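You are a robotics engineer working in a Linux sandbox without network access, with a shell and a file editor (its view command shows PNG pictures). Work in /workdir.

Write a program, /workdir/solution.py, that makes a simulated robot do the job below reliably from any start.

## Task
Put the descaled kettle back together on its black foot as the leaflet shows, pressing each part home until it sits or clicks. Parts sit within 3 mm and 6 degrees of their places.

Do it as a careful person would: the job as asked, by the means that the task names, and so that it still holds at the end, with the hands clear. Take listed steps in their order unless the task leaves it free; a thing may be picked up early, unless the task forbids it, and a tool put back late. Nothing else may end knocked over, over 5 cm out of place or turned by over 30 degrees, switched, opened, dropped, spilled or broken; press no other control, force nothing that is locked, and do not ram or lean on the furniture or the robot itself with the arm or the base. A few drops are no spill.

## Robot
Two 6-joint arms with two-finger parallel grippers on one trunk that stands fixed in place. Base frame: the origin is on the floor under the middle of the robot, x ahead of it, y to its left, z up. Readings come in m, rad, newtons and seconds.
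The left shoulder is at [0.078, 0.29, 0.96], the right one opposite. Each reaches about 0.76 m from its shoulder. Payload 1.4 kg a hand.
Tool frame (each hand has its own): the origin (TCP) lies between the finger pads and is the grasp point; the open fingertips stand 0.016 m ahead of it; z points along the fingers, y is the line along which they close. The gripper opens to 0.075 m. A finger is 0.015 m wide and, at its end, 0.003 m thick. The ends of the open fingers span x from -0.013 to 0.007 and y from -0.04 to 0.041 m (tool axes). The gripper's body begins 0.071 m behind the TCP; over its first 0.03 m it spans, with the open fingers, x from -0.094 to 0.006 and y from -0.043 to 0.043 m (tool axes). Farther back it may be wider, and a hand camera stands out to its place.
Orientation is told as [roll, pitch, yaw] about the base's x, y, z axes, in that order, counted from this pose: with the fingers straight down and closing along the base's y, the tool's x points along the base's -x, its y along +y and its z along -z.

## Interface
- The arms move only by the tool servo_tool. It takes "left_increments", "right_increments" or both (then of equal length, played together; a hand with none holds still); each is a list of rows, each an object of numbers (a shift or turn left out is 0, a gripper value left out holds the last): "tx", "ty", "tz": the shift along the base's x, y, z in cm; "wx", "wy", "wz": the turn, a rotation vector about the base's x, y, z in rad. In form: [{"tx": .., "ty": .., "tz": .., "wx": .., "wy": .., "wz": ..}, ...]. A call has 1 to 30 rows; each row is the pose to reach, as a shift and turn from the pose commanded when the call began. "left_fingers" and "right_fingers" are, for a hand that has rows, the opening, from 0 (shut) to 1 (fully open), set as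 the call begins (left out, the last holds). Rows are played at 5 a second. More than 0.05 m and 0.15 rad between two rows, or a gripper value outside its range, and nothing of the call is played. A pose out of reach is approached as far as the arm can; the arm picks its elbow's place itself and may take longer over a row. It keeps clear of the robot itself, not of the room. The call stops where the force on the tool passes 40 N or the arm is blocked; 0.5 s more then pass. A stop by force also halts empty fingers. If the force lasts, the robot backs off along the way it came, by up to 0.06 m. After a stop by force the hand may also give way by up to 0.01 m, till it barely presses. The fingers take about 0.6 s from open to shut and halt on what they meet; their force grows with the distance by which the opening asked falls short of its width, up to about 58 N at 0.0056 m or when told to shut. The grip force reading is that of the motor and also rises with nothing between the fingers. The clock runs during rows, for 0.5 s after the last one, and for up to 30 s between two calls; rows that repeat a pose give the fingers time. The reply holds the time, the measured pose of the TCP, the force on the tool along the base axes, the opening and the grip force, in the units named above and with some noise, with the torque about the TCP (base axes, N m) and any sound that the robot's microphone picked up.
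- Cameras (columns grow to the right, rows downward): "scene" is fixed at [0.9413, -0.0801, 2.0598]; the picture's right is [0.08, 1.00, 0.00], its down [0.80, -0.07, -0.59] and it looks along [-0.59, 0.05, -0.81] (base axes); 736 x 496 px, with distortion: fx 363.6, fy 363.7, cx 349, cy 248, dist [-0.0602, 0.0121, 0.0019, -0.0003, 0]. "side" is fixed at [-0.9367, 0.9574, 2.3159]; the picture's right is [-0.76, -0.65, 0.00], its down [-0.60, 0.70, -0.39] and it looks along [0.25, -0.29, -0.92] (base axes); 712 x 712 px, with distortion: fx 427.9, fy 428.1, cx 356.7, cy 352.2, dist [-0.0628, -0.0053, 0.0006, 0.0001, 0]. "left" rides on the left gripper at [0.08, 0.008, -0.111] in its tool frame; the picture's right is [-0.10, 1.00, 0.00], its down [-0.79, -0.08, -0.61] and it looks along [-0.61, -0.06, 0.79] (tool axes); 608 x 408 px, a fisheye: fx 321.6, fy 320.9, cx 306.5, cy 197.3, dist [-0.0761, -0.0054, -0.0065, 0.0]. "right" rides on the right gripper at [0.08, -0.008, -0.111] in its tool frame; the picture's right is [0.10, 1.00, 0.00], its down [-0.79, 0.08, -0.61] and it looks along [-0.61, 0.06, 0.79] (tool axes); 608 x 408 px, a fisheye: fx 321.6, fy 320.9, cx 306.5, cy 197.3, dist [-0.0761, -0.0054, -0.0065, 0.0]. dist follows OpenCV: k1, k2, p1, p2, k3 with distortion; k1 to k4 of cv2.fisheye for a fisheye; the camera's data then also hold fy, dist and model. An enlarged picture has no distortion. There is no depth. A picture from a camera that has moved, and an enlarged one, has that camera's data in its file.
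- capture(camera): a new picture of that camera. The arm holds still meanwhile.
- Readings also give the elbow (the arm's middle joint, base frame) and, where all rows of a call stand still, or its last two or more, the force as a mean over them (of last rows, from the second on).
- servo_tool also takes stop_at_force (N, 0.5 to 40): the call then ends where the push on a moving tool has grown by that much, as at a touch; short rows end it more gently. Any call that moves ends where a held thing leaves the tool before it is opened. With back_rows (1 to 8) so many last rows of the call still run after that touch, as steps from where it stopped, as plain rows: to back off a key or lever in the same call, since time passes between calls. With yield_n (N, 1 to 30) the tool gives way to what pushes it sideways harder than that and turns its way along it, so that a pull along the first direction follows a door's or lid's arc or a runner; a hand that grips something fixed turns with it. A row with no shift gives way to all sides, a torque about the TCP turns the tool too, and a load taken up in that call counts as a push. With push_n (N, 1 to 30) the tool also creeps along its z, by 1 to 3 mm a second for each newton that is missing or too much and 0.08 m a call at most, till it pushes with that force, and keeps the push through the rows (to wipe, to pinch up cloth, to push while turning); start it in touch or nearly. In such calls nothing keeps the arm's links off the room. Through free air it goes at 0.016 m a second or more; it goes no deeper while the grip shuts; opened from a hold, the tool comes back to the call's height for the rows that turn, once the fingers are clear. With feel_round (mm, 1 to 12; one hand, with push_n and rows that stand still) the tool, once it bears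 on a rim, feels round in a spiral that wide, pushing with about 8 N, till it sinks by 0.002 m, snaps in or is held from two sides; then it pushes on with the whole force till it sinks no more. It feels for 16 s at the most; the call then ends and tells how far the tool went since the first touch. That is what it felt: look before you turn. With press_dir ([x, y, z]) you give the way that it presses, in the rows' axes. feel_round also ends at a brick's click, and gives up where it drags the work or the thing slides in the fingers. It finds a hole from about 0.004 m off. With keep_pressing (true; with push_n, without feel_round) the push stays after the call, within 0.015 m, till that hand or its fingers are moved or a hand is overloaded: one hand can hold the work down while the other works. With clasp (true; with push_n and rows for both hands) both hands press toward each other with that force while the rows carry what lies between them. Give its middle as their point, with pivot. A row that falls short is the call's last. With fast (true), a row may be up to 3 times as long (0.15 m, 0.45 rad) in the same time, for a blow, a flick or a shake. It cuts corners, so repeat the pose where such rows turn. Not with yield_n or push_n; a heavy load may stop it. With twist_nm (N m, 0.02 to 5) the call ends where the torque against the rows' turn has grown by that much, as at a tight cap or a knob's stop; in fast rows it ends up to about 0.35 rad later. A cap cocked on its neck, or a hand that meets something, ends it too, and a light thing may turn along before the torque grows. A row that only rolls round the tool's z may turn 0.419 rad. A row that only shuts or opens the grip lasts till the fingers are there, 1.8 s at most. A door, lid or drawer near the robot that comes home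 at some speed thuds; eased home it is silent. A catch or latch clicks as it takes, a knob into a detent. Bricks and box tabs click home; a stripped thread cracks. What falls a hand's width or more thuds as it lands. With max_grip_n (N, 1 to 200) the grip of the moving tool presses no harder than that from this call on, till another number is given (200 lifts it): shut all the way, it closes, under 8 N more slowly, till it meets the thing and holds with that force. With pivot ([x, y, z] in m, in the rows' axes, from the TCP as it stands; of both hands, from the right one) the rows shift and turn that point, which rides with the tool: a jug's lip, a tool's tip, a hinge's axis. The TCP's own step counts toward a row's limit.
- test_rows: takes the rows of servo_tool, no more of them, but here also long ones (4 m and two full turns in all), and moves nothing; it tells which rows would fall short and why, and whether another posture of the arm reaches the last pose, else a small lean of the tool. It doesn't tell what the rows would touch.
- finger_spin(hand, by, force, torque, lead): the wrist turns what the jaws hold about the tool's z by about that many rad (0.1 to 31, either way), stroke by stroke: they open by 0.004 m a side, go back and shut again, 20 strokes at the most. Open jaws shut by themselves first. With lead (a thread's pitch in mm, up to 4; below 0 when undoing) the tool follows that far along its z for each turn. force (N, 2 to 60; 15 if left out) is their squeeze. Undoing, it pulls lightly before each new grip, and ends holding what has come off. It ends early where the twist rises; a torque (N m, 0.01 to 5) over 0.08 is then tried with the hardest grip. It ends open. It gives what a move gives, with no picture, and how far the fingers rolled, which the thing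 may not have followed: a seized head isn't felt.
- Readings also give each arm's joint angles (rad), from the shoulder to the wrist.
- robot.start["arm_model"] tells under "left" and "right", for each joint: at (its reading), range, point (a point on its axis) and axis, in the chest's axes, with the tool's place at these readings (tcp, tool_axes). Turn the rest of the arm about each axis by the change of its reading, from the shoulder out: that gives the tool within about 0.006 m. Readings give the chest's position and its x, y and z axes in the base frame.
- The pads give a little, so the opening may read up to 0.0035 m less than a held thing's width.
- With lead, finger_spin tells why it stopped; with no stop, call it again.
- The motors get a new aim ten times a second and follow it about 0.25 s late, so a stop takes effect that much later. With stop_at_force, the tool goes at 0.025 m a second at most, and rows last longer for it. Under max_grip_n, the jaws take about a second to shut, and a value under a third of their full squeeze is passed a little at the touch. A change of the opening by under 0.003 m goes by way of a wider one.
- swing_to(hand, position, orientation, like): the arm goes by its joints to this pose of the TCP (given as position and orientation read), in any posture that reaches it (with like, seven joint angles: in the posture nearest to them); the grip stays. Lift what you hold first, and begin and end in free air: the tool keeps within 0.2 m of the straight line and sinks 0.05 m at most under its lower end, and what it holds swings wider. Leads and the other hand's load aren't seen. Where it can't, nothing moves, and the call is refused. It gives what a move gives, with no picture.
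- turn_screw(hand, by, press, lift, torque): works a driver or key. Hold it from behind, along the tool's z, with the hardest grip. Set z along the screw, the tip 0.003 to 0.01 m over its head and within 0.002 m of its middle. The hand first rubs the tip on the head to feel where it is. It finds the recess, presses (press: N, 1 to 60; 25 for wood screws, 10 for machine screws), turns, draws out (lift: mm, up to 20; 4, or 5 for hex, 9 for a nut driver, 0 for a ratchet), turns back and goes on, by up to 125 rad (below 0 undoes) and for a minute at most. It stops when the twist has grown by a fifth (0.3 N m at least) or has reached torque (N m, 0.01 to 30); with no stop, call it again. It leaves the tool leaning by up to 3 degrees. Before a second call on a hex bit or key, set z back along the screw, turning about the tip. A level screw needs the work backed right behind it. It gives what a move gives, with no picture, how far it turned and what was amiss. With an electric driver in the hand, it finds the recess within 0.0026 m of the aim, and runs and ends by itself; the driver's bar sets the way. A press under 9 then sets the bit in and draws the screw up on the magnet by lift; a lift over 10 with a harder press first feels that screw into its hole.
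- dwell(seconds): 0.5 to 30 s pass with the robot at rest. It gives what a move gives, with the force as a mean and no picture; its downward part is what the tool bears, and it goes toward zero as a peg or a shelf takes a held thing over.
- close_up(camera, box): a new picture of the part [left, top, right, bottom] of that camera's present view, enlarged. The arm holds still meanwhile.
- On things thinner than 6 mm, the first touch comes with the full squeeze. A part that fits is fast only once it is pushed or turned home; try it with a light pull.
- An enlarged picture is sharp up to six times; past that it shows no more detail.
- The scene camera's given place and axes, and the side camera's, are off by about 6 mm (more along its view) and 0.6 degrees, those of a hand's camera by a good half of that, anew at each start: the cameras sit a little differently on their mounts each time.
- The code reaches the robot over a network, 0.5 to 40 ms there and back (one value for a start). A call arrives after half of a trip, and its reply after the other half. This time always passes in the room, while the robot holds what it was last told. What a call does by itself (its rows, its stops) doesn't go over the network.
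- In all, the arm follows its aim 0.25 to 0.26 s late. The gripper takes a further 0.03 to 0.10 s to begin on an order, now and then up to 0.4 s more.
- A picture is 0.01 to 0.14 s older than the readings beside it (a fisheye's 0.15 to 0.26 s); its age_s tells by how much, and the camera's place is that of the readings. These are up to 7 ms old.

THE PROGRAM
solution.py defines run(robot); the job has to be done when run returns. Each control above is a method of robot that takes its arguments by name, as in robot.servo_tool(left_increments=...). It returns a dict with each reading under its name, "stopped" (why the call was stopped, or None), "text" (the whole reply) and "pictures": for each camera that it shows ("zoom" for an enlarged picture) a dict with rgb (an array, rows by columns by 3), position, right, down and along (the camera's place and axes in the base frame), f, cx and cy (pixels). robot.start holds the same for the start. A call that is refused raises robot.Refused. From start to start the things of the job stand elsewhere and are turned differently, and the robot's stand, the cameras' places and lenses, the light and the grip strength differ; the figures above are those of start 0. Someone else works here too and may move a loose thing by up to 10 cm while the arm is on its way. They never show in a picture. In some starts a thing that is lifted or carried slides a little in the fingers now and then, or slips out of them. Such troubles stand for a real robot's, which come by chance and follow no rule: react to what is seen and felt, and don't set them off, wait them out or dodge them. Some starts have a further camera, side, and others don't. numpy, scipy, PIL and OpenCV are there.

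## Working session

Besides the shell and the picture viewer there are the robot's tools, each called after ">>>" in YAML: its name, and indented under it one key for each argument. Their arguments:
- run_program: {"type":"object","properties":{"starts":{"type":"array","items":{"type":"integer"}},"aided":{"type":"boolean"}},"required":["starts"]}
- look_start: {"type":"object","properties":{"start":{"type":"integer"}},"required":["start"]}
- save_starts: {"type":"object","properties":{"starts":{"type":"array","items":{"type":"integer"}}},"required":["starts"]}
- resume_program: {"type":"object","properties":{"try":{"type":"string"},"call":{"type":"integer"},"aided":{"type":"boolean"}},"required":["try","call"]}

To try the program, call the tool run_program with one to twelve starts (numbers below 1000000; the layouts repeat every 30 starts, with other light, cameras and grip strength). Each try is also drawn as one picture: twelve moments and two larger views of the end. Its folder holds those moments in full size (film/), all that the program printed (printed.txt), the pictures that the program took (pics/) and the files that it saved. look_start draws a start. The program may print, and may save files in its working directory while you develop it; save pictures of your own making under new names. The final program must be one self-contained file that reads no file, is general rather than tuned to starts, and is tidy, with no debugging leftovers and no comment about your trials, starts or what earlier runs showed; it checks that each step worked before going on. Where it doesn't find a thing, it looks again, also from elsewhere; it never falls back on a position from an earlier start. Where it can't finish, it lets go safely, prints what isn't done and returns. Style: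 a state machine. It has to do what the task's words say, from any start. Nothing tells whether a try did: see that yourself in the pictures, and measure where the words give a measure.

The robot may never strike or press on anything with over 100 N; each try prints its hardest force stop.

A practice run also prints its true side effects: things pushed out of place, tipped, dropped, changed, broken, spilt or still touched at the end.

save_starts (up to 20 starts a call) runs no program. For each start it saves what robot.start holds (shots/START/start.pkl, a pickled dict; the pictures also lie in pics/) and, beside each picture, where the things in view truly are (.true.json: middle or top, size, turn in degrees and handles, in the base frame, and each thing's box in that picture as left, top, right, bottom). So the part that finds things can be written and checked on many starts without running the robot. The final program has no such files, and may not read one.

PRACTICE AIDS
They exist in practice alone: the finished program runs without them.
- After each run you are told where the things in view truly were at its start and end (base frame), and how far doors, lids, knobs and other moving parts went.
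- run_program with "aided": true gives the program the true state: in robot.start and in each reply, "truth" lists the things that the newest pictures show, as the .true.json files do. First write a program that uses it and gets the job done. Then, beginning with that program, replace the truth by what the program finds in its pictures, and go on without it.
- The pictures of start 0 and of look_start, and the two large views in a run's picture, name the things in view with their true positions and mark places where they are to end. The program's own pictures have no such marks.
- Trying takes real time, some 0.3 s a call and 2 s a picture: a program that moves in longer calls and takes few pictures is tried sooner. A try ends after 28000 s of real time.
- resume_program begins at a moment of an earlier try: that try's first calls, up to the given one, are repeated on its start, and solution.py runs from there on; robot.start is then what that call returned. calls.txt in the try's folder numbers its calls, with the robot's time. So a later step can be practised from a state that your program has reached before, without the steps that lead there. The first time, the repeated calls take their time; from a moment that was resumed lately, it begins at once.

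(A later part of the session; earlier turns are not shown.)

View /tmp/a.png

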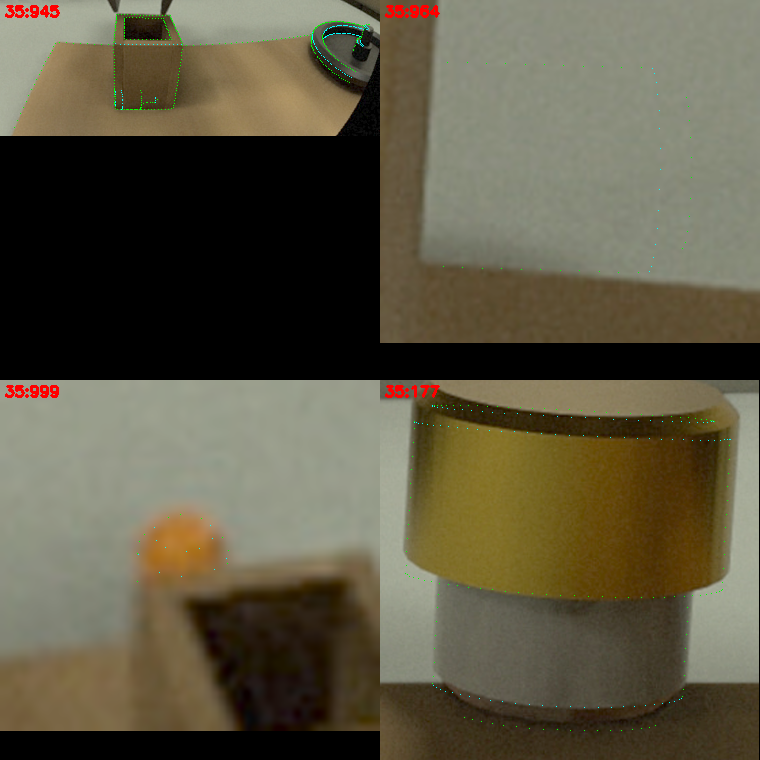

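```bash
cd /workdir; cat src/l_*.py; cat src/k_*.py
```

```text
# ------------------------------------------------------------- close looks

CUBE = np.vstack([np.eye(3), -np.eye(3)])
PINCH = np.array([0, 0, 7]) * MM


def around(body, margin):
    """Points that frame a body with a margin."""
    skin = body.shape.skin[body.shape.skin_rank < 80 / len(body.shape.skin)]
    return (carry(body.T, skin)[:, None] + CUBE * margin).reshape(-1, 3)


def slide_doubt(part, mm, degrees):
    """Covariance of a held part for a slide along the pads and a turn about the pinch."""
    back = inv(part.local)
    A = np.kron(np.eye(2), back[:3, :3])
    A[:3, 3:] = skew(carry(back, PINCH)) @ back[:3, :3]
    return A @ doubt(np.array([1, 0.3, 1]) * mm, np.array([0.5, 1, 0.5]) * degrees) @ A.T


class Look:
    """Pictures from one or both hands, enlarged about some points, and the poses that they put right."""

    NEAR = (3.5, 2.2, 1.4, 0.9, 0.6)
    WIDE = (11, 8, 5.5) + NEAR
    SEEN = 0.28
    CELL = 0.025

    def __init__(self, bench, arms, points=None):
        self.bench, self.tools = bench, [arm.tool for arm in arms]
        self.pictures = [arm.picture(points) for arm in arms]
        self.bodies, self.before, self.results = [], {}, []
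        for picture in self.pictures:
            picture.shade = SHADE

    def verdict(self, body):
        return verdict(self.pictures, body, self.bench.screens)

    def least_verdict(self, bodies):
        """The best verdict on any of some bodies, in the picture where that is worst; a picture that hides them has no say."""
        screens = self.bench.screens
        verdicts = [[verdict([picture], body, screens) for body in bodies if colour_score(picture, body, screens)[1] > 0.3]
                    for picture in self.pictures]
        return min([max(each) for each in verdicts if each], default=0.5)

    @staticmethod
    def _adopt(belief):
        for frame, state in belief.items():
            frame.local, frame.covariance = state

    def _attempt(self, guess, reaches):
        frames, middle = list(self.before), self.bodies[0].middle
        self._adopt(guess)
        priors = [blend(np.eye(4), self.before[frame][0], 0.75) if frame in self.tools else frame.local for frame in frames]
        matches, covariance = fit(self.pictures, self.bodies, self.bench.screens, frames, reaches, priors)
        unseen = min(abs((self.bodies[0].middle - middle) @ unit(middle - picture.eye)) for picture in self.pictures)
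        worth = (score(matches) + score(matches, self.bodies[0])) / 2 * np.interp(unseen, (0, 7 * MM), (1, 0.88))
        worth -= 0.04 * (reaches != self.NEAR)
        self.results.append((worth, {frame: (frame.local, covariance[6 * i:6 * i + 6, 6 * i:6 * i + 6]) for i, frame in enumerate(frames)}))
        self._adopt(self.before)

    def fit(self, bodies, free, guesses=()):
        """Fit some frames and the hands' own slop, as they stand and then by each guess at what has changed.

        A guess gives frames other poses and covariances; it has to do clearly better to be believed, the
        more so if it moves the first body along the line of sight. The frames keep what has been learnt of them.
        """
        self.bodies, self.results = bodies, []
        self.before = {frame: (frame.local, frame.covariance) for frame in free + self.tools}
        self._attempt({}, self.NEAR)
        self._attempt({}, self.WIDE)
        self.consider(guesses, self.WIDE[1:])

    def consider(self, guesses, reaches=WIDE[2:]):
        """Add further guesses to the last fit."""
        self._adopt(self.before)
        for guess in guesses:
            self._attempt(guess, reaches)
        self._adopt(max(self.results, key=lambda result: result[0])[1])

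    def _displacement(self, picture, bodies):
        """The shift across a picture's view after which some bodies' outlines suit it best."""
        middle = bodies[0].middle
        edges = picture.edges(middle, 2 * MM)
        slid, _ = edges.slide(*outline_of(picture, bodies, self.bench.screens, 2 * edges.stride), self.CELL * picture.scale(middle))
        return picture.eye + picture.rays(picture.pixels(middle) + slid) * norm(middle - picture.eye) - middle

    def realignments(self, bodies, riders):
        """Guesses at where the hands are: by how each sees some bodies, or by how the second sees what rides with the first."""
        choices = [[-self._displacement(picture, bodies) for picture in self.pictures]]
        for picture, shift in zip(self.pictures[1:], choices[0][1:]):
            across, along = shift + self._displacement(picture, riders), unit(bodies[0].middle - picture.eye)
            choices += [[across + along * depth * MM, shift] for depth in (0, -9, 9)]
        return [{tool: (inv(tool.parent.T) @ shifted(tool.T, shift), 2 * Arm.SLOP) for tool, shift in zip(self.tools, shifts)}
                for shifts in choices]

    def scout(self, frame, bodies, poses, axes):
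        """Of some poses of a frame, each shifted a little along two axes, those where its bodies best suit each picture."""
        pitch = np.clip(bodies[0].shape.radius / 14, MM, 2.1 * MM)
        steps = np.arange(-round(self.CELL / 2 / pitch), round(self.CELL / 2 / pitch) + 1) * pitch
        shifts = np.array(list(itertools.product(steps, steps))) @ axes
        screens = [screen for screen in self.bench.screens if frame not in screen.line()]
        for picture in self.pictures:
            finds = []
            for T in poses:
                there = Frame(T)
                moved = [Frame(inv(frame.T) @ body.T, there, shape=body.shape) for body in bodies]
                if picture.faces(moved[0]):
                    edges = picture.edges(moved[0].middle, 1.5 * pitch)
                    worths = edges.agreement(*outline_of(picture, moved, moved, 4 * edges.stride), shifts)
                    there.local = shifted(T, shifts[worths.argmax()])
                    colour, seen = colour_score(picture, moved[0], screens)
                    finds.append((worths.max() * (0.3 + 0.7 * colour) * min(1.0, 2 * seen), there.local))
            for _, T in sorted(finds, key=lambda find: -find[0])[:4 // len(self.pictures)]:
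                yield frame.local @ inv(frame.T) @ T

    def shoves(self, frame, bodies, reach):
        """Guesses at where a thing that stands on the table may have been pushed to, and how it may have been turned."""
        bench, steps, level = self.bench, np.arange(-reach, reach + MM, self.CELL), np.array([EX, EY])
        others = [body for body in bench.lying if frame not in body.line()]
        shifts = np.array([shift for shift in itertools.product(steps, steps, [0]) if norm(shift) < reach + self.CELL / 2])
        shifts[:, 2] = bench.ground(frame.middle + shifts) - bench.ground(frame.middle)
        places = [T for T in self.scout(frame, bodies, [shifted(frame.T, shift) for shift in shifts], level)
                  if all(norm(carry(T, frame.shape.middle) - body.middle) > body.kind.girth for body in others)]
        turns = [turned(T, EZ * turn, T[:3, 3] if T[2, 2] > 0.9 else carry(T, frame.shape.middle))
                 for T in places[:3] for turn in steps / self.CELL * 9 * DEG]
        for T in self.scout(frame, bodies, turns, level):
            yield {frame: (T, into(T, doubt((4, 4, 1), (0.5, 0.5, 8))))}

    def tumbles(self, part):
        """Guesses at how a part on the table may have turned or tipped over where it is."""
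        place = *part.middle[:2], self.bench.ground(part.middle)
        poses = [upright(*place, yaw) @ rest for rest in part.kind.rests for yaw in part.kind.yaws(rest, 12)]
        return [{part: (T, into(T, doubt((4, 4, 1.5), (4, 4, 8))))} for T in self.scout(part, [part], poses, np.array([EX, EY]))]

    def slips(self, part):
        """Guesses at how a part may have slid in the fingers: along the pads, about the pinch, or along its own rim."""
        turns = [turned(part.local, EY * turn * DEG, PINCH) for turn in (0, -7, 7, -15, 15, -24, 24, -35, 35)]
        spins = [part.local @ upright(yaw=turn * DEG) for turn in (-5, 5, -10, 10, -16, 16) if part.kind.turns == 1]
        for local in self.scout(part, [part], part.parent.T @ np.array(turns + spins), part.parent.T[:3, ::2].T):
            yield {part: (local, slide_doubt(part, 3, 6))}


def share_seen(body, eye, screens):
    points = carry(body.T, body.shape.skin[body.shape.skin_from(carry(inv(body.T), eye), 150)])
    hidden = [screen.shape.hides(carry(inv(screen.T), eye), carry(inv(screen.T), points)) for screen in screens
              if screen is not body and norm(screen.middle - body.middle) < 0.2 + screen.shape.radius]
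    return 1 - np.any(hidden, axis=0).mean() if len(points) else 0.0


def vantages(bench, worker, tools, part, T):
    """Postures in which the other hand sees a part at a pose from another side than the working hand, best first.

    The working hand will be at the first of some tool poses then, and needs room for the others.
    """
    helper, there = bench.other(worker), Frame(T, shape=part.shape)
    screens = [Frame(tools[0] @ piece.local, shape=piece.shape) for piece in worker.hand] + [there]
    screens += [body for body in bench.lying if body is not part] + [bench.stand]
    focus = (there.middle + T[:3, 3]) / 2
    sight = unit(focus - (tools[0] @ worker.camera.local)[:3, 3])
    views, likings = [], []
    for distance, roll, dip, aside in itertools.product((0.22, 0.27, 0.32, 0.38), (0, -45, 45, -90, 90), (66, 76), (0, -18, 18, -34, 34)):
        turn = rot(EX * roll * DEG) @ rot(EZ * aside * DEG) @ rot(-EY * dip * DEG) @ FINGERS_DOWN
        views.append(pose(turn, -EX * distance) @ pose(None, -helper.camera.local[:3, 3]))
        likings.append((1 - abs(roll) / 570 - abs(aside) / 200 - (dip - 66) / 100) / math.sqrt(distance))
    choices = []
    for azimuth, (elevation, liking) in itertools.product(np.arange(0, 360, 20) * DEG, ((12, 0.7), (27, 1), (42, 1), (57, 0.9))):
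        aim = rot(EZ * azimuth) @ rot(EY * elevation * DEG)
        joints, margins = helper.solve(pose(aim, focus) @ np.array(views))
        if margins.max() > 0.1:
            seen = np.prod([0.1 + share_seen(body, focus - 0.27 * aim @ EX, screens) for body in (there, part.host)])
            worths = liking * norm(np.cross(aim @ EX, sight)) * seen * np.array(likings)
            choices += zip(worths[margins > 0.1], joints[margins > 0.1])
    room = Room(bench, helper, bench.known, worker.solve(np.array(tools))[0])
    postures = np.array([q for _, q in sorted(choices, key=lambda choice: -choice[0])])
    for first in range(0, len(postures), 100):
        batch = postures[first:first + 100]
        yield from batch[room.clearance(batch, ROUGH_HAND, 0.03) > 0.02]


# ---------------------------------------------------------------- planning

BACK_OFFS = np.array([30, 36, 42, 50, 58, 66]) * MM
HAND_CORNERS = np.array([(7, 3, 16), (-6, 3, 16), (-90, 24, -50), (7, 24, -50), (96, 0, -98), (103, 0, -114)]) * MM

# A hold at one end of a move: the part's pose, the tool's, the jaws' opening there, the empty
# hand's way off, and the height that is free for the full hand.
Stop = namedtuple("Stop", "part tool opening way_off rise")
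Move = namedtuple("Move", "cost arm grasp source target")
# What all moves of a part cost, the first of them, and whether that ends at the part's place.
Plan = namedtuple("Plan", "cost move final")


def tightness(free):
    """What it costs to have only so much room."""
    return 2.5 * np.maximum(0, 1 - free / (4.5 * MM)) ** 2


class Station:
    """A pose in which a part is taken up or set down, and what each grasp costs each arm there.

    The pose comes in variants that serve alike. The costs start as lower bounds; clearance is
    checked only for the holds that get a chance.
    """

    def __init__(self, rooms, kind, poses, rise, gaps, extra=0.0):
        self.rooms, self.kind, self.poses, self.gaps = rooms, kind, poses, gaps
        self.rise, self.stops = np.broadcast_to(rise, len(poses)), {}
        ups = np.tensordot(poses[:, 2], kind.tools, (1, 1))[..., None]
        half = kind.widths[:, None] / 2 + HAND_CORNERS[:, 1]
        heights = ups[:, :, 3] + ups[:, :, 0] * HAND_CORNERS[:, 0] - np.abs(ups[:, :, 1]) * half + ups[:, :, 2] * HAND_CORNERS[:, 2]
        free = heights.min(-1) - rooms[0].bench.ground(carry(poses[0], kind.centre), -0.02)
        rows, columns = np.nonzero((free > 0.7 * MM) & (ups[:, :, 2, 0] < 0.2))
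        tools = poses[rows] @ kind.tools[columns]
        ends = np.array([tools, shifted(tools, -BACK_OFFS[0] * tools[:, :3, 2]), shifted(tools, np.outer(self.rise[rows], EZ))])
        self.cramp = tightness(free.clip(0)).astype(np.float16)
        common = 0.8 * np.arccos(np.clip(-tools[:, 2, 2], -1, 1)) ** 2 + self.cramp[rows, columns]
        self.costs = np.full((len(rooms), *free.shape), np.inf, np.float16)
        for costs, room in zip(self.costs, rooms):
            margin = room.arm.solve(ends)[1].min(0).clip(0)
            costs[rows, columns] = np.where(margin > 0.07, common + 1.5 * np.exp(-margin / 0.15) + 0.1 * np.exp(-margin), np.inf)
        self.costs += np.reshape(extra, (-1, 1))
        self.least = self.costs.astype(np.float32).min(1).ravel()

    def charge(self, holds, more):
        """Add to the cost of some holds, and keep the row of each arm's each grasp's least cost up to date."""
        self.costs[holds] += more
        self.least.reshape(2, -1)[:, holds[-1]] = self.costs[:, :, holds[-1]].min(1)

    def hold(self, choice):
        """Arm, variant and grasp for a place in that row."""
        side, column = divmod(choice, len(self.kind.grasps))
        return side, int(self.costs[side, :, column].argmin()), column

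    def check(self, hold):
        """Put a hold's clearance into its cost."""
        side, row, column = hold
        room, grasp, T = self.rooms[side], self.kind.grasps[column], self.poses[row]
        tool, best = T @ grasp.tool, (np.inf, None)

        def clearance(opening, shifts):
            return room.clearance(room.arm.solve(np.array([shifted(tool, shift) for shift in shifts]))[0], hand_balls(opening), 6 * MM).min()

        def own_clearance(opening, shifts):
            balls = hand_balls(opening)
            centres = carry(grasp.tool, balls[:, :3]) + (np.array(shifts) @ T[:3, :3])[:, None]
            return (self.kind.tree.query(centres, distance_upper_bound=0.04)[0] - balls[:, 3]).min()

        closes = own_clearance(grasp.width + 4 * MM, [tool[:3, 2] * MM]) > 0
        carried = closes and clearance(grasp.width + 2 * min(self.gaps), [np.zeros(3)])
        if carried > MM:
            carried = clearance(grasp.width, np.outer(np.linspace(0, self.rise[row], 2 + int(self.rise[row] / 0.01)), EZ))
        for number, way in enumerate((-tool[:3, 2], EZ) if carried > MM else ()):
            length = next((length for length in BACK_OFFS if own_clearance(0.0, [way * length]) > 9 * MM), None)
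            if not length or room.arm.solve(shifted(tool, way * length))[1] < 0.04:
                continue
            shifts = np.outer(np.linspace(0, length, 2 + int(length / 0.009)), way)
            for rank, gap_ in enumerate(self.gaps):
                opening = min(grasp.width + 2 * gap_, WIDEST)
                if 0.3 * (rank + number) + tightness(carried) < best[0] and own_clearance(opening, shifts) > 0.5 * gap_ - 0.5 * MM:
                    free = min(carried, clearance(opening, shifts))
                    cost = 0.3 * (rank + number) + tightness(free)
                    if free > MM and cost < best[0]:
                        best = cost, Stop(T, tool, opening, way * length, self.rise[row])
        self.charge(hold, max(best[0] - self.cramp[row, column], 0))
        self.stops[hold] = best[1]


def best_move(source, target, limit=9.0):
    """The cheapest arm and grasp that serve at two stations, if one is below a limit."""
    kind = source.kind
    while True:
        totals = source.least + target.least + np.tile(kind.penalties, 2)
        choice = int(totals.argmin())
        if totals[choice] >= limit:
            return None
        holds = [(station, station.hold(choice)) for station in (source, target)]
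        unchecked = [(station, hold) for station, hold in holds if hold not in station.stops]
        if not unchecked:
            side, _, column = source.hold(choice)
            return Move(totals[choice], source.rooms[side].arm, kind.grasps[column], *[station.stops[hold] for station, hold in holds])
        Station.check(*unchecked[-1])


class Planner:
    """Chooses the moves that bring one part to its place, by way of the table where one grasp will not do.

    The kettle is reckoned with as it will stand when the part is due. For a part that is in a hand
    already, the first move keeps to that hand and its hold.
    """

    TAKING = np.array([7, 4.5, 2.8]) * MM
    LEAVING = np.array([4, 2.2]) * MM
    STOP_COST, EASY, HARD, HOPELESS = 1.5, 3.0, 4.5, 30.0

    def __init__(self, bench, part, keep_off=()):
        self.bench, self.part, self.keep_off = bench, part, keep_off
        holder, finals = bench.holder(part), bench.finals(bench.site)
        self.kind = part.kind.with_holds(part.spurned, holder and Grasp(inv(part.local), inv(part.local)[:3, 3], holder.width + MM, 3.0))
        others = [body for body in bench.lying if part not in body.line()]
        coming = [Frame(finals[body], shape=body.shape) for body in bench.parts[:bench.parts.index(part)] if not body.seated]
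        self.now, self.then = ([Room(bench, arm, bodies, [bench.other(arm).parked]) for arm in bench.arms] for bodies in (others, others + coming))
        self.source, self.seat = self.taking(self.now), self.seating(finals[part])
        if holder:
            hold = bench.arms.index(holder), 0, len(self.kind.grasps) - 1
            self.source.charge(np.s_[:, :, :], np.inf)
            self.source.costs[hold], self.source.stops[hold] = 0, None
            self.source.charge(hold, -self.kind.penalties[-1])
            self.seat.charge(np.s_[:, :, -1], 3 * self.kind.wariness[-1])

    def taking(self, rooms):
        skin = carry(self.part.T, self.kind.shape.skin)
        things = rooms[0].coarse.data
        beside = things[cKDTree(skin[:, :2]).query(things[:, :2], distance_upper_bound=0.008)[0] < 1, 2]
        rise = np.clip(beside.max(initial=0) + 0.014 - skin[:, 2].min(), 0.022, 0.05)
        return Station(rooms, self.kind, self.kind.variants(self.part.T), rise, self.TAKING)

    def seating(self, goal):
        kind = self.kind
        drops = np.repeat(kind.drops, kind.turns)
        poses = shifted(np.tile(goal @ kind.spins, (len(kind.drops), 1, 1)), np.outer(drops, EZ))
        return Station(self.then, kind, poses, kind.approach - drops, self.LEAVING, np.minimum(150 * drops, 0.5 + 20 * drops))

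    def table_stops(self):
        """For level places with room about them: where the part is let go, where it then lies, and what that stop costs."""
        bench, kind = self.bench, self.kind
        things = cKDTree(np.vstack([self.now[0].coarse.data, bench.kettle_at(bench.site), *self.keep_off])[:, :2])

        def space(points, margin):
            level = bench.in_zone(points, margin + 0.02) & (bench.ground(points, margin) == bench.ground(points, -margin))
            return things.query(points[:, :2])[0] * level

        spots = np.array(list(itertools.product(np.arange(0.25, 0.6, 0.015), np.arange(-0.54, 0.5, 0.015), [0.0])))
        spots[:, 2] = bench.ground(spots)
        reach = np.max([np.linalg.norm((spots - arm.chain.points[0])[:, :2], axis=1) for arm in bench.arms], axis=0)
        spaces = space(spots, kind.girth + 6 * MM) - kind.girth
        worth = np.where(spaces > 0.012, 3 - 2 * np.exp(-spaces / 0.04) - 0.5 * (reach > 0.56) - np.abs(spots[:, 0] - 0.43), 0)
        outline, stops = kind.shape.skin[kind.shape.skin_rank < 300 / len(kind.shape.skin)], []
        for _ in range(12):
            if worth.any():
                spot = spots[worth.argmax()]
                worth[np.linalg.norm(spots - spot, axis=1) < 0.085] = 0
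                for rest, shakiness in kind.steady_rests:
                    for yaw in kind.yaws(rest, 20):
                        T = upright(*spot, yaw) @ rest
                        room = space(carry(T, outline), 5 * MM).min()
                        if room > 0.012:
                            lying, *tipping = [Station(self.then, kind, kind.variants(upright(*spot, yaw) @ way), 0.022, self.TAKING)
                                               for way in [rest, *kind.tipping_into(rest)]]
                            cost = self.STOP_COST + shakiness + 2 * math.exp(-room / 0.012)
                            stops += [(lying, lying, cost)] + [(station, lying, cost + 3) for station in tipping]
        return stops

    def direct(self, source):
        move = best_move(source, self.seat)
        return Plan(move.cost if move else self.HOPELESS, move, True)

    def by_way_of_table(self, source, limit, dead_end=np.inf):
        """The cheapest chain of moves with at least one stop; a chain that ends on the table costs a dead end more."""
        ends, starts, extras = zip((self.seat, self.seat, 0.0), *self.table_stops())
        best, extras, penalties = Plan(limit, None, False), np.float32(extras), np.float32(np.tile(self.kind.penalties, 2))
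        for round_ in range(120):
            onward, successors = np.r_[0, extras[1:] + dead_end].astype(np.float32), {}
            for _ in range(3):
                before = onward.copy()
                in_hand = penalties + functools.reduce(np.minimum, (end.least + cost for end, cost in zip(ends, before) if cost < best.cost))
                for i, start in enumerate(starts):
                    totals = start.least + in_hand
                    choice = totals.argmin()
                    if totals[choice] + extras[i] < onward[i] - 1e-3:
                        onward[i], successors[i] = totals[choice] + extras[i], (choice, before)
            taken = source.least + penalties
            totals = np.r_[np.inf, onward[1:]] + [(end.least + taken).min() for end in ends]
            chain = [totals.argmin()]
            if totals.min() > best.cost - 0.2 - 0.03 * round_:
                break
            while chain[-1] in successors:
                choice, costs = successors.pop(chain[-1])
                chain.append((costs + [end.least[choice] for end in ends]).argmin())
            moves = [best_move(start, ends[i]) for start, i in zip([source] + [starts[i] for i in chain], chain)]
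            if all(moves):
                cost = sum(move.cost for move in moves) + extras[chain].sum() + (dead_end if chain[-1] else 0)
                best = min(best, Plan(cost, moves[0], False), key=lambda plan: plan.cost)
        return best

    def to_seat(self):
        plan = self.direct(self.source)
        detour = plan.cost > self.EASY and self.by_way_of_table(self.source, plan.cost - 0.5)
        return detour if detour and detour.move else plan

    def aside(self, limit=HOPELESS):
        return self.by_way_of_table(self.source, limit, dead_end=10)

    def early(self):
        """A move to make now, if the kettle would leave the part hard to take."""
        source = self.taking(self.then)
        later = self.direct(source).cost
        if later > self.HARD:
            later = self.by_way_of_table(source, later).cost
        return self.by_way_of_table(self.source, later - 1) if later > self.HARD else Plan(later, None, False)


def in_the_way(bench, site, room=0.018):
    """The loose parts that would leave less than some room about the kettle; tall ones need more."""
    kettle = cKDTree(bench.kettle_at(site)[:, :2])
    skins = {part: carry(part.T, part.shape.skin) for part in bench.lying if part is not bench.foot}
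    return [part for part, skin in skins.items()
            if kettle.query(skin[:, :2])[0].min() < room + 0.032 * (skin[:, 2].max() > TABLE_TOP + 0.06)]


def choose_site(bench):
    """Where the foot is to stand: on the bare table in reach of both arms, turned so that the right one can put in the handle."""
    shoulder = bench.arms[1].chain.points[0]
    choices = []
    for x, y in itertools.product(np.arange(0.38, 0.46, 0.015), np.arange(-0.13, 0.08, 0.01)):
        spot = np.array([x, y, TABLE_TOP])
        away = (spot - shoulder)[:2]
        site = upright(*spot, math.atan2(away[1], away[0]) + np.interp(norm(away), (0.38, 0.5), (22, 34)) * DEG)
        if bench.in_zone(spot, 0.068) and bench.ground(carry(site, bench.foot.shape.skin), 0.012).max() < TABLE_TOP + MM:
            strain = (max(norm((spot - arm.chain.points[0])[:2]) - reach for arm, reach in zip(bench.arms, (0.38, 0.35))) / 0.06) ** 2
            choices.append((strain + 0.6 * len(in_the_way(bench, site)), site))
    if not choices:
        raise Setback("there is no room for the kettle between the boards")
    return min(choices, key=lambda choice: choice[0])[1]


def next_move(bench, due):
    """The part to move next for the sake of the one that is due, and its plan."""
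    held = next((arm.held for arm in bench.arms if arm.held), None)
    if held:
        planner = Planner(bench, held)
        plan = held is due and planner.to_seat()
        return held, plan if plan and plan.move else planner.aside()
    if due is bench.foot:
        for room, method in ((0.018, Planner.aside), (0.13, Planner.early)):
            for part in in_the_way(bench, bench.site, room):
                plan = method(Planner(bench, part))
                if plan.move:
                    return part, plan
    plan = Planner(bench, due).to_seat()
    if plan.move:
        return due, plan
    skin = carry(due.T, due.shape.skin)
    apart = {part: part.kind.tree.query(carry(inv(part.T), skin[::5]))[0].min() - part.middle[2] + TABLE_TOP
             for part in bench.lying if not part.seated and part is not due}
    for part in sorted(apart, key=apart.get):
        clearing = apart[part] < 0.03 and Planner(bench, part, [around(due, 0.07)]).aside()
        if clearing and clearing.move:
            return part, clearing
    return due, plan
```

```bash
cd /workdir; cat src/j_*.py; sed -n 1,215p src/h_*.py
```

```text
# ------------------------------------------------------ clearance and routes

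ROUGH_HAND = np.vstack([PALM_BALLS[:16:5] + (0, 0, 0, 0.02), PALM_BALLS[3:13:3] + (0, 0, 0, 0.02), PALM_BALLS[16:],
                        np.array([(x, y, z, r) for y in (-42, 0, 42) for x, z, r in ((-3, 0, 22), (-18, -35, 32), (-62, -52, 32))]) * MM])


def load_balls(shape, local):
    """Spheres on the skin of a part that rides with the tool."""
    points = carry(local, shape.skin[shape.skin_rank < 160 / len(shape.skin)])
    return np.column_stack([points, np.full(len(points), 0.06 * shape.radius)])


class Room:
    """All that one arm has to keep clear of, as it stands now."""

    WALL = -0.32
    LEAFLET_SLOPE = 0.35
    FAR = 0.016

    def __init__(self, bench, arm, bodies=None, partner=None):
        """By default it holds the parts that are in no hand, and the other arm where it is."""
        self.bench, self.arm = bench, arm
        self.bodies = bench.lying if bodies is None else bodies
        holders = bench.rack.shape.skin[bench.rack.shape.skin[:, 2] > (BOARD[2] + 1) * MM]
        points = np.vstack([carry(bench.rack.T, holders)] + [carry(body.T, body.shape.bulk) for body in self.bodies])
        self.fine = cKDTree(points)
        self.coarse = cKDTree(points[np.unique(np.round(points / 0.007), axis=0, return_index=True)[1]])
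        other = bench.other(arm)
        centres, radii = other.balls(np.array([other.q] if partner is None else partner), ROUGH_HAND)
        stands = [each.chain.points[0] * (1, 1, 0) + EZ * z for each in bench.arms for z in (0.88, 0.94)]
        trunk = [(-0.03, 0, z) for z in np.arange(0.9, 1.4, 0.07)]
        self.centres = np.vstack([centres.reshape(-1, 3), trunk, stands])
        self.radii = np.r_[np.tile(radii, len(centres)) + bench.elbow_room, [0.07] * len(trunk), [0.06] * len(stands)]
        self.movers = len(self.radii) - len(stands) - len(trunk)

    def gaps(self, centres, radii, far=FAR):
        """The least free distance about each set of spheres, told only up to some way off."""
        gaps = centres[..., 2] - self.bench.ground(centres, 0.7 * radii + MM)
        small = radii < 0.008
        for tree, group in ((self.fine, small), (self.coarse, ~small)):
            if group.any():
                near = tree.query(centres[..., group, :], distance_upper_bound=radii[group].max() + far)[0]
                gaps[..., group] = np.minimum(gaps[..., group], near)
        x, y, z = np.moveaxis(carry(inv(self.bench.rack.T), centres), -1, 0)
        leaflet = np.maximum(Bench.LEAFLET_CORNER[0] + self.LEAFLET_SLOPE * z - x, y - Bench.LEAFLET_CORNER[1])
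        return np.minimum((np.minimum(gaps, np.minimum(y - self.WALL, leaflet)) - radii).min(-1), far)

    def clearance(self, q, riders, far=FAR):
        """The same for the whole arm in some postures, with spheres that ride with its tool."""
        centres, radii = self.arm.balls(q, riders)
        large = np.flatnonzero((radii > 0.012) | (np.arange(len(radii)) % 6 == 0))
        apart = np.linalg.norm(centres[..., large, None, :] - self.centres, axis=-1) - self.radii - radii[large, None]
        apart[..., large >= len(riders), self.movers:] = far
        slab = np.linalg.norm(np.maximum(centres[..., ::2] - np.multiply(STAND, MM), 0), axis=-1) - radii - 0.01
        return np.min([self.gaps(centres, radii, far), apart.min((-1, -2)), slab.min(-1)], axis=0)

    def _ways(self, start, end, first, last):
        """Lists of postures from one to another, by ever higher and wider detours."""
        arm = self.arm
        levels = [0] + [level for level in np.arange(0.80, 1.12, 0.025) if level > min(first[2], last[2])]
        detours = [(max(level - first[2], 0) + max(level - last[2], 0) + (0 if aside is None else 0.02 + abs(aside)), level, aside)
                   for level in levels for aside in (None, 0, -0.06, 0.06, -0.12, 0.12)]
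        for _, level, aside in sorted(detours, key=lambda detour: detour[0]):
            rise, sink = (arm.displaced(q, EZ * max(level - place[2], 0)) for q, place in ((start, first), (end, last)))
            corners = [rise] if level > first[2] else []
            if aside is not None:
                middle = (rise + sink) / 2
                corners.append(arm.displaced(middle, np.array([aside, 0, max(level - arm.pose_at(middle)[2, 3], 0)])))
            yield corners + ([sink] if level > last[2] else []) + [end]

    def _passage(self, start, end, riders):
        """Postures that lead from one to another: as low as is safe, and with no load over the open jug."""
        arm = self.arm
        first, last = (arm.pose_at(q)[:3, 3] for q in (start, end))
        at_ends = np.clip(self.clearance(np.array([start, end]), riders), (-0.02, -MM), 6 * MM) - 1.5 * MM
        open_tops = [body.T[:2, 3] for body in self.bodies if arm.held and body.kind.name == "jug"
                     and min(norm(body.T[:2, 3] - place[:2]) for place in (first, last)) > 0.06]
        best = (np.inf, None)
        for number, corners in enumerate(self._ways(start, end, first, last)):
            if best[0] <= 0.15 * MM * number:
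                break
            path = np.vstack([np.linspace(a, b, 2 + int(arm.distance(a, b) / 0.009)) for a, b in zip([start, *corners], corners)])
            places = arm.pose_at(path)[:, :2, 3]
            away = np.linalg.norm(places[:, None] - (first[:2], last[:2]), axis=2)
            free = self.clearance(path, riders)
            if (free >= np.minimum((at_ends + 0.03 * away).min(1), 5 * MM)).all():
                lack = (np.minimum((at_ends + 0.15 * away).min(1), 0.013) - free).clip(0).max()
                over = sum((np.linalg.norm(places - top, axis=1) < np.minimum(0.06 + 0.2 * away.min(1), 0.08)).any() for top in open_tops)
                best = min(best, (lack + (0.15 * number + 6 * over) * MM, corners), key=lambda route: route[0])
        return best[1]

    def _way_out(self, q, riders):
        """Postures that lead by short straight steps from a tight place to where there is more room."""
        arm, corners = self.arm, [q]
        ways = [unit(np.array(way, float)) for way in itertools.product((-1, 0, 1), (-1, 0, 1), (0, 1)) if any(way)]
        for _ in range(4):
            T, here = arm.pose_at(corners[-1]), self.clearance(corners[-1], riders, 0.04)
            joints, margins = arm.solve(np.array([[shifted(T, way * step * MM) for step in (5, 10, 15, 20)] for way in [-T[:3, 2]] + ways]))
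            free = np.where(margins > 0.03, self.clearance(joints, riders, 0.04), -1)
            gains = np.where(free.min(1) > min(here - MM, 5 * MM), free[:, -1] - here, 0)
            if gains.max() > MM:
                corners.append(joints[gains.argmax(), -1])
        return corners

    def route(self, end, riders):
        """Postures that lead the arm to another one; failing a plain way, out of tight places first, and then by a high stop."""
        arm = self.arm
        passage = self._passage(arm.q, end, riders)
        if passage or self.clearance(end, riders) < -2.5 * MM:
            return passage
        leaving, arriving = (self._way_out(q, riders) for q in (arm.q, end))
        passage = self._passage(leaving[-1], arriving[-1], riders)
        for stop in [arm.posture(x, y, 1.06, 0, 30) for x in (0.3, 0.42) for y in (0.3, 0.15, 0, -0.15)]:
            halves = passage or [self._passage(a, b, riders) for a, b in ((leaving[-1], stop), (stop, arriving[-1]))]
            passage = passage or all(halves) and halves[0] + halves[1]
        return leaving[1:] + passage + arriving[-2::-1] if passage else None


# ------------------------------------------------------------ the workplace

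ZONE = np.array([(0.16, 0.78), (-0.72, 0.68)])
# Front and top (mm) of the slab that carries the arms.
STAND = (170, 860)


class Part(Frame):
    def __init__(self, name, kind, host, seat):
        super().__init__(np.eye(4), None, doubt((2, 2, 0.3), (0.1, 0.1, 1.5)), kind.shape)
        self.name, self.kind, self.host = name, kind, host
        self.seat = upright(*np.multiply(seat, MM)) if host else None
        self.known = self.pushed = self.seated = False
        self.spurned, self.last_sight = [], (np.zeros(3), 0.0)

    @property
    def goal(self):
        return self.host.T @ self.seat

    def goal_near(self, T):
        """Of the seated poses that look alike, the one nearest to T."""
        return self.kind.nearest(self.goal, T)

    def seat_near(self):
        """The same for where the part is, in its host's frame."""
        return inv(self.host.T) @ self.goal_near(self.T)

    def miss(self):
        """Shift and turn from the part's seat to where it is."""
        return gap(self.goal_near(self.T), self.T)

    def within(self, height, aside, degrees):
        """Whether the part is that near to its seat."""
        shift, turn = self.miss()
        return shift[2] < height and norm(shift[:2]) < aside and norm(turn) < degrees * DEG

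    @property
    def entered(self):
        return self.host is not None and self.within(self.kind.inside, 4 * MM, 9)


class Bench:
    """What the robot believes about the table, the boards, the parts and its own arms."""

    # The room on the table and the leaflet's near left corner, from the middle of the board with the holders.
    ROOM = np.array([(-0.198, 0.31), (-0.285, 0.85)])
    LEAFLET_CORNER = np.array([0.235, 0.36])

    def __init__(self, robot):
        self.robot = robot
        self.arms = [Arm(robot, name) for name in ("left", "right")]
        self.rack = Frame(np.eye(4), shape=board_shape(HOLDERS.values()))
        self.boards = [self.rack, Frame(np.eye(4), shape=board_shape())]
        self.stand = Frame(np.eye(4), shape=Shape(40).box("any", (-90, STAND[0]), (-460, 460), (780, STAND[1])).finish())
        kinds, named = make_kinds(), {}
        for name, kind, host, seat in LEAFLET:
            named[name] = Part(name, kinds[kind], named.get(host), seat)
        self.kinds, self.parts, self.foot = kinds, list(named.values()), named["foot"]
        self.site, self.elbow_room, self.catches_given_up = None, 0.022, 0

    @property
    def due(self):
        return next((part for part in self.parts if not part.seated), None)

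    @property
    def known(self):
        return [part for part in self.parts if part.known and (self.foot.known or self.foot not in part.line())]

    @property
    def lying(self):
        return [part for part in self.known if not self.holder(part)]

    def heard(self, sound):
        return sum(arm.heard[sound] for arm in self.arms)

    def open_catches(self, part=None):
        """How many catches of the seated parts, and of a further one, have not been heard to take, or have given way since."""
        shut = self.heard("snap") - self.heard("pop") + self.catches_given_up
        return sum(each.kind.catch > 0 for each in self.parts if each.seated or each is part) - shut

    def buried(self, part):
        """Whether a part lies under the heating plate."""
        return any(each.seated and each.kind.name == "plate" for each in self.parts[self.parts.index(part) + 1:])

    def holder(self, part):
        return next((arm for arm in self.arms if arm.tool in part.line()), None)

    def finals(self, site):
        """Each part's pose in the finished kettle, with the foot at a site unless it stands in place already."""
        poses = {}
        for part in self.parts:
            poses[part] = part.T if part.seated else poses[part.host] @ part.seat if part.host else site
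        return poses

    def kettle_at(self, site):
        """Points on the finished kettle."""
        return np.vstack([carry(T, part.shape.skin[part.shape.skin_rank < 0.1]) for part, T in self.finals(site).items()])

    @property
    def fixtures(self):
        return self.boards + self.known

    @property
    def screens(self):
        return self.fixtures + [piece for arm in self.arms for piece in arm.hand] + [self.stand]

    def in_zone(self, points, margin=-0.004):
        """Which points lie over the part of the table where the job's things may be."""
        own = carry(inv(self.rack.T), points)[..., :2]
        clear = (own[..., 0] < self.LEAFLET_CORNER[0] - 0.014 - margin) | (own[..., 1] > self.LEAFLET_CORNER[1] + margin)
        return clear & ((own > self.ROOM[:, 0] + margin) & (own < self.ROOM[:, 1] - margin)).all(-1)

    def may_lie(self, kind, point):
        """Whether a further part of a kind may lie at a point."""
        return self.in_zone(point) and all(norm(point - part.middle) > 1.5 * kind.girth for part in self.known if part.kind is kind)

    def other(self, arm):
        return self.arms[1 - self.arms.index(arm)]

    def ground(self, points, rim=0.0):
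        """Height of the table, or of a board grown by a rim, under some points."""
        height = np.full(points.shape[:-1], TABLE_TOP)
        for board in self.boards:
            own = np.abs(carry(inv(board.T), points)[..., :2]) - np.array(BOARD[:2]) * MM
            height[own.max(-1) < rim] = TABLE_TOP + BOARD[2] * MM
        return height

    def lift_of(self, shape, T):
        """How far a body floats over what is under it."""
        points = carry(T, shape.skin)
        return float((points[:, 2] - self.ground(points, -1.5 * MM)).min())

    def rest_of(self, kind, T, degrees):
        """The pose in which a part lies still on a level top, if one is that near to T."""
        ups = np.array([(rest @ spin)[2, :3] for rest in kind.rests for spin in kind.spins])
        up = ups[np.argmax(ups @ T[2, :3])]
        if kind.turns == Kind.ROUND:
            up = np.r_[unit(T[2, :2]) * norm(up[:2]), up[2]]
        if up @ T[2, :3] < math.cos(degrees * DEG):
            return None
        T = turned(T, swing(T[:3, :3] @ up, EZ), carry(T, kind.shape.middle))
        T = shifted(T, -EZ * self.lift_of(kind.shape, T))
        points = carry(T, kind.shape.skin)
        return T if points[:, 2].min() < self.ground(points.mean(0), 3 * MM) + MM else None


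def colour_score(picture, body, screens):
    """How well a body's visible skin has its colours, and the share of it that is in view."""
    T, shape = body.T, body.shape
    index = shape.skin_from(carry(inv(T), picture.eye), 500)
    points = carry(T, shape.skin[index])
    seen = picture.open_to(points, [s for s in screens if s is not body])
    if seen.sum() < 3:
        return 0.0, 0.0
    colours = picture.sample(picture.pixels(points[seen])) / picture.white
    return float(likeness(colours, shape.skin_paint[index[seen]], picture.shade).mean()), float(seen.mean())


def verdict(pictures, body, screens):
    """From 0 to 1, how well pictures bear out a body's edges and colours."""
    total, weight, best_seen = 0.0, 1e-9, 0.0
    for picture in pictures:
        if picture.faces(body):
            colour, seen = colour_score(picture, body, screens)
            length, found = Match(picture, body, screens, MM, 3).support()
            total += found * min(1.0, 0.15 + 0.25 * picture.shade + colour)
            weight, best_seen = weight + length, max(best_seen, seen)
    return total / weight * min(1.0, 0.4 + best_seen)


def settle_twins(pictures, part, screens):
    """Turn a part to a pose that looks much the same, if the details speak for that one."""
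    screens, pictures = [screen for screen in screens if screen is not part], [picture for picture in pictures if picture.faces(part)]

    def promise(T):
        body, total = Frame(T, shape=part.shape), 0.0
        for picture in pictures:
            edges = picture.edges(part.middle, 3 * MM)
            agreement = edges.agreement(*outline_of(picture, [body], screens, 2 * edges.stride), np.zeros((1, 3)))[0]
            total += agreement * colour_score(picture, body, screens)[0]
        return total

    def evidence(body):
        matches, _ = fit(pictures, [body], screens, [body], (max(2, 0.06 * part.shape.radius / MM), 2, 1, 1), spacing=3)
        return sum(found - 0.3 * length for length, found in map(Match.support, matches)) * (1 + 0.05 * body.T[2, 2])

    if part.kind.twins:
        poses = [part.T] + sorted(part.T @ part.kind.twins, key=promise)[-3:]
        bodies = [Frame(T, None, doubt(1, (1.5, 1.5, 3)), part.shape) for T in poses]
        best = max(bodies, key=evidence)
        if norm(gap(best.T, part.T)[1]) > 5 * DEG:
            part.hang(part.parent, best.T)


def at_height(picture, pixels, z):
    rays = picture.rays(pixels)
    return picture.eye + rays * (z - picture.eye[2]) / np.minimum(rays[..., 2:], -0.05)


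def table_colour(pictures):
    """The table top's colour in a camera: the least red of what covers the work zone."""
    grid = np.array(list(itertools.product(np.arange(0.33, 0.63, 0.01), np.arange(-0.5, 0.5, 0.01), [TABLE_TOP])))
    pixels = [picture.pixels(grid) for picture in pictures]
    colours = np.vstack([picture.sample(at, 1)[picture.holds(at)] for picture, at in zip(pictures, pixels)])
    colours = colours[colours.sum(1) > np.percentile(colours.sum(1), 35)]
    return np.median(colours[np.argsort(colours[:, 0] / colours[:, 1])[:len(colours) // 2]], axis=0)


class Scan:
    """A picture laid out over the table, for finding parts whose places are not known."""

    STEP = 2 * MM
    HEIGHT = TABLE_TOP + 0.018
```

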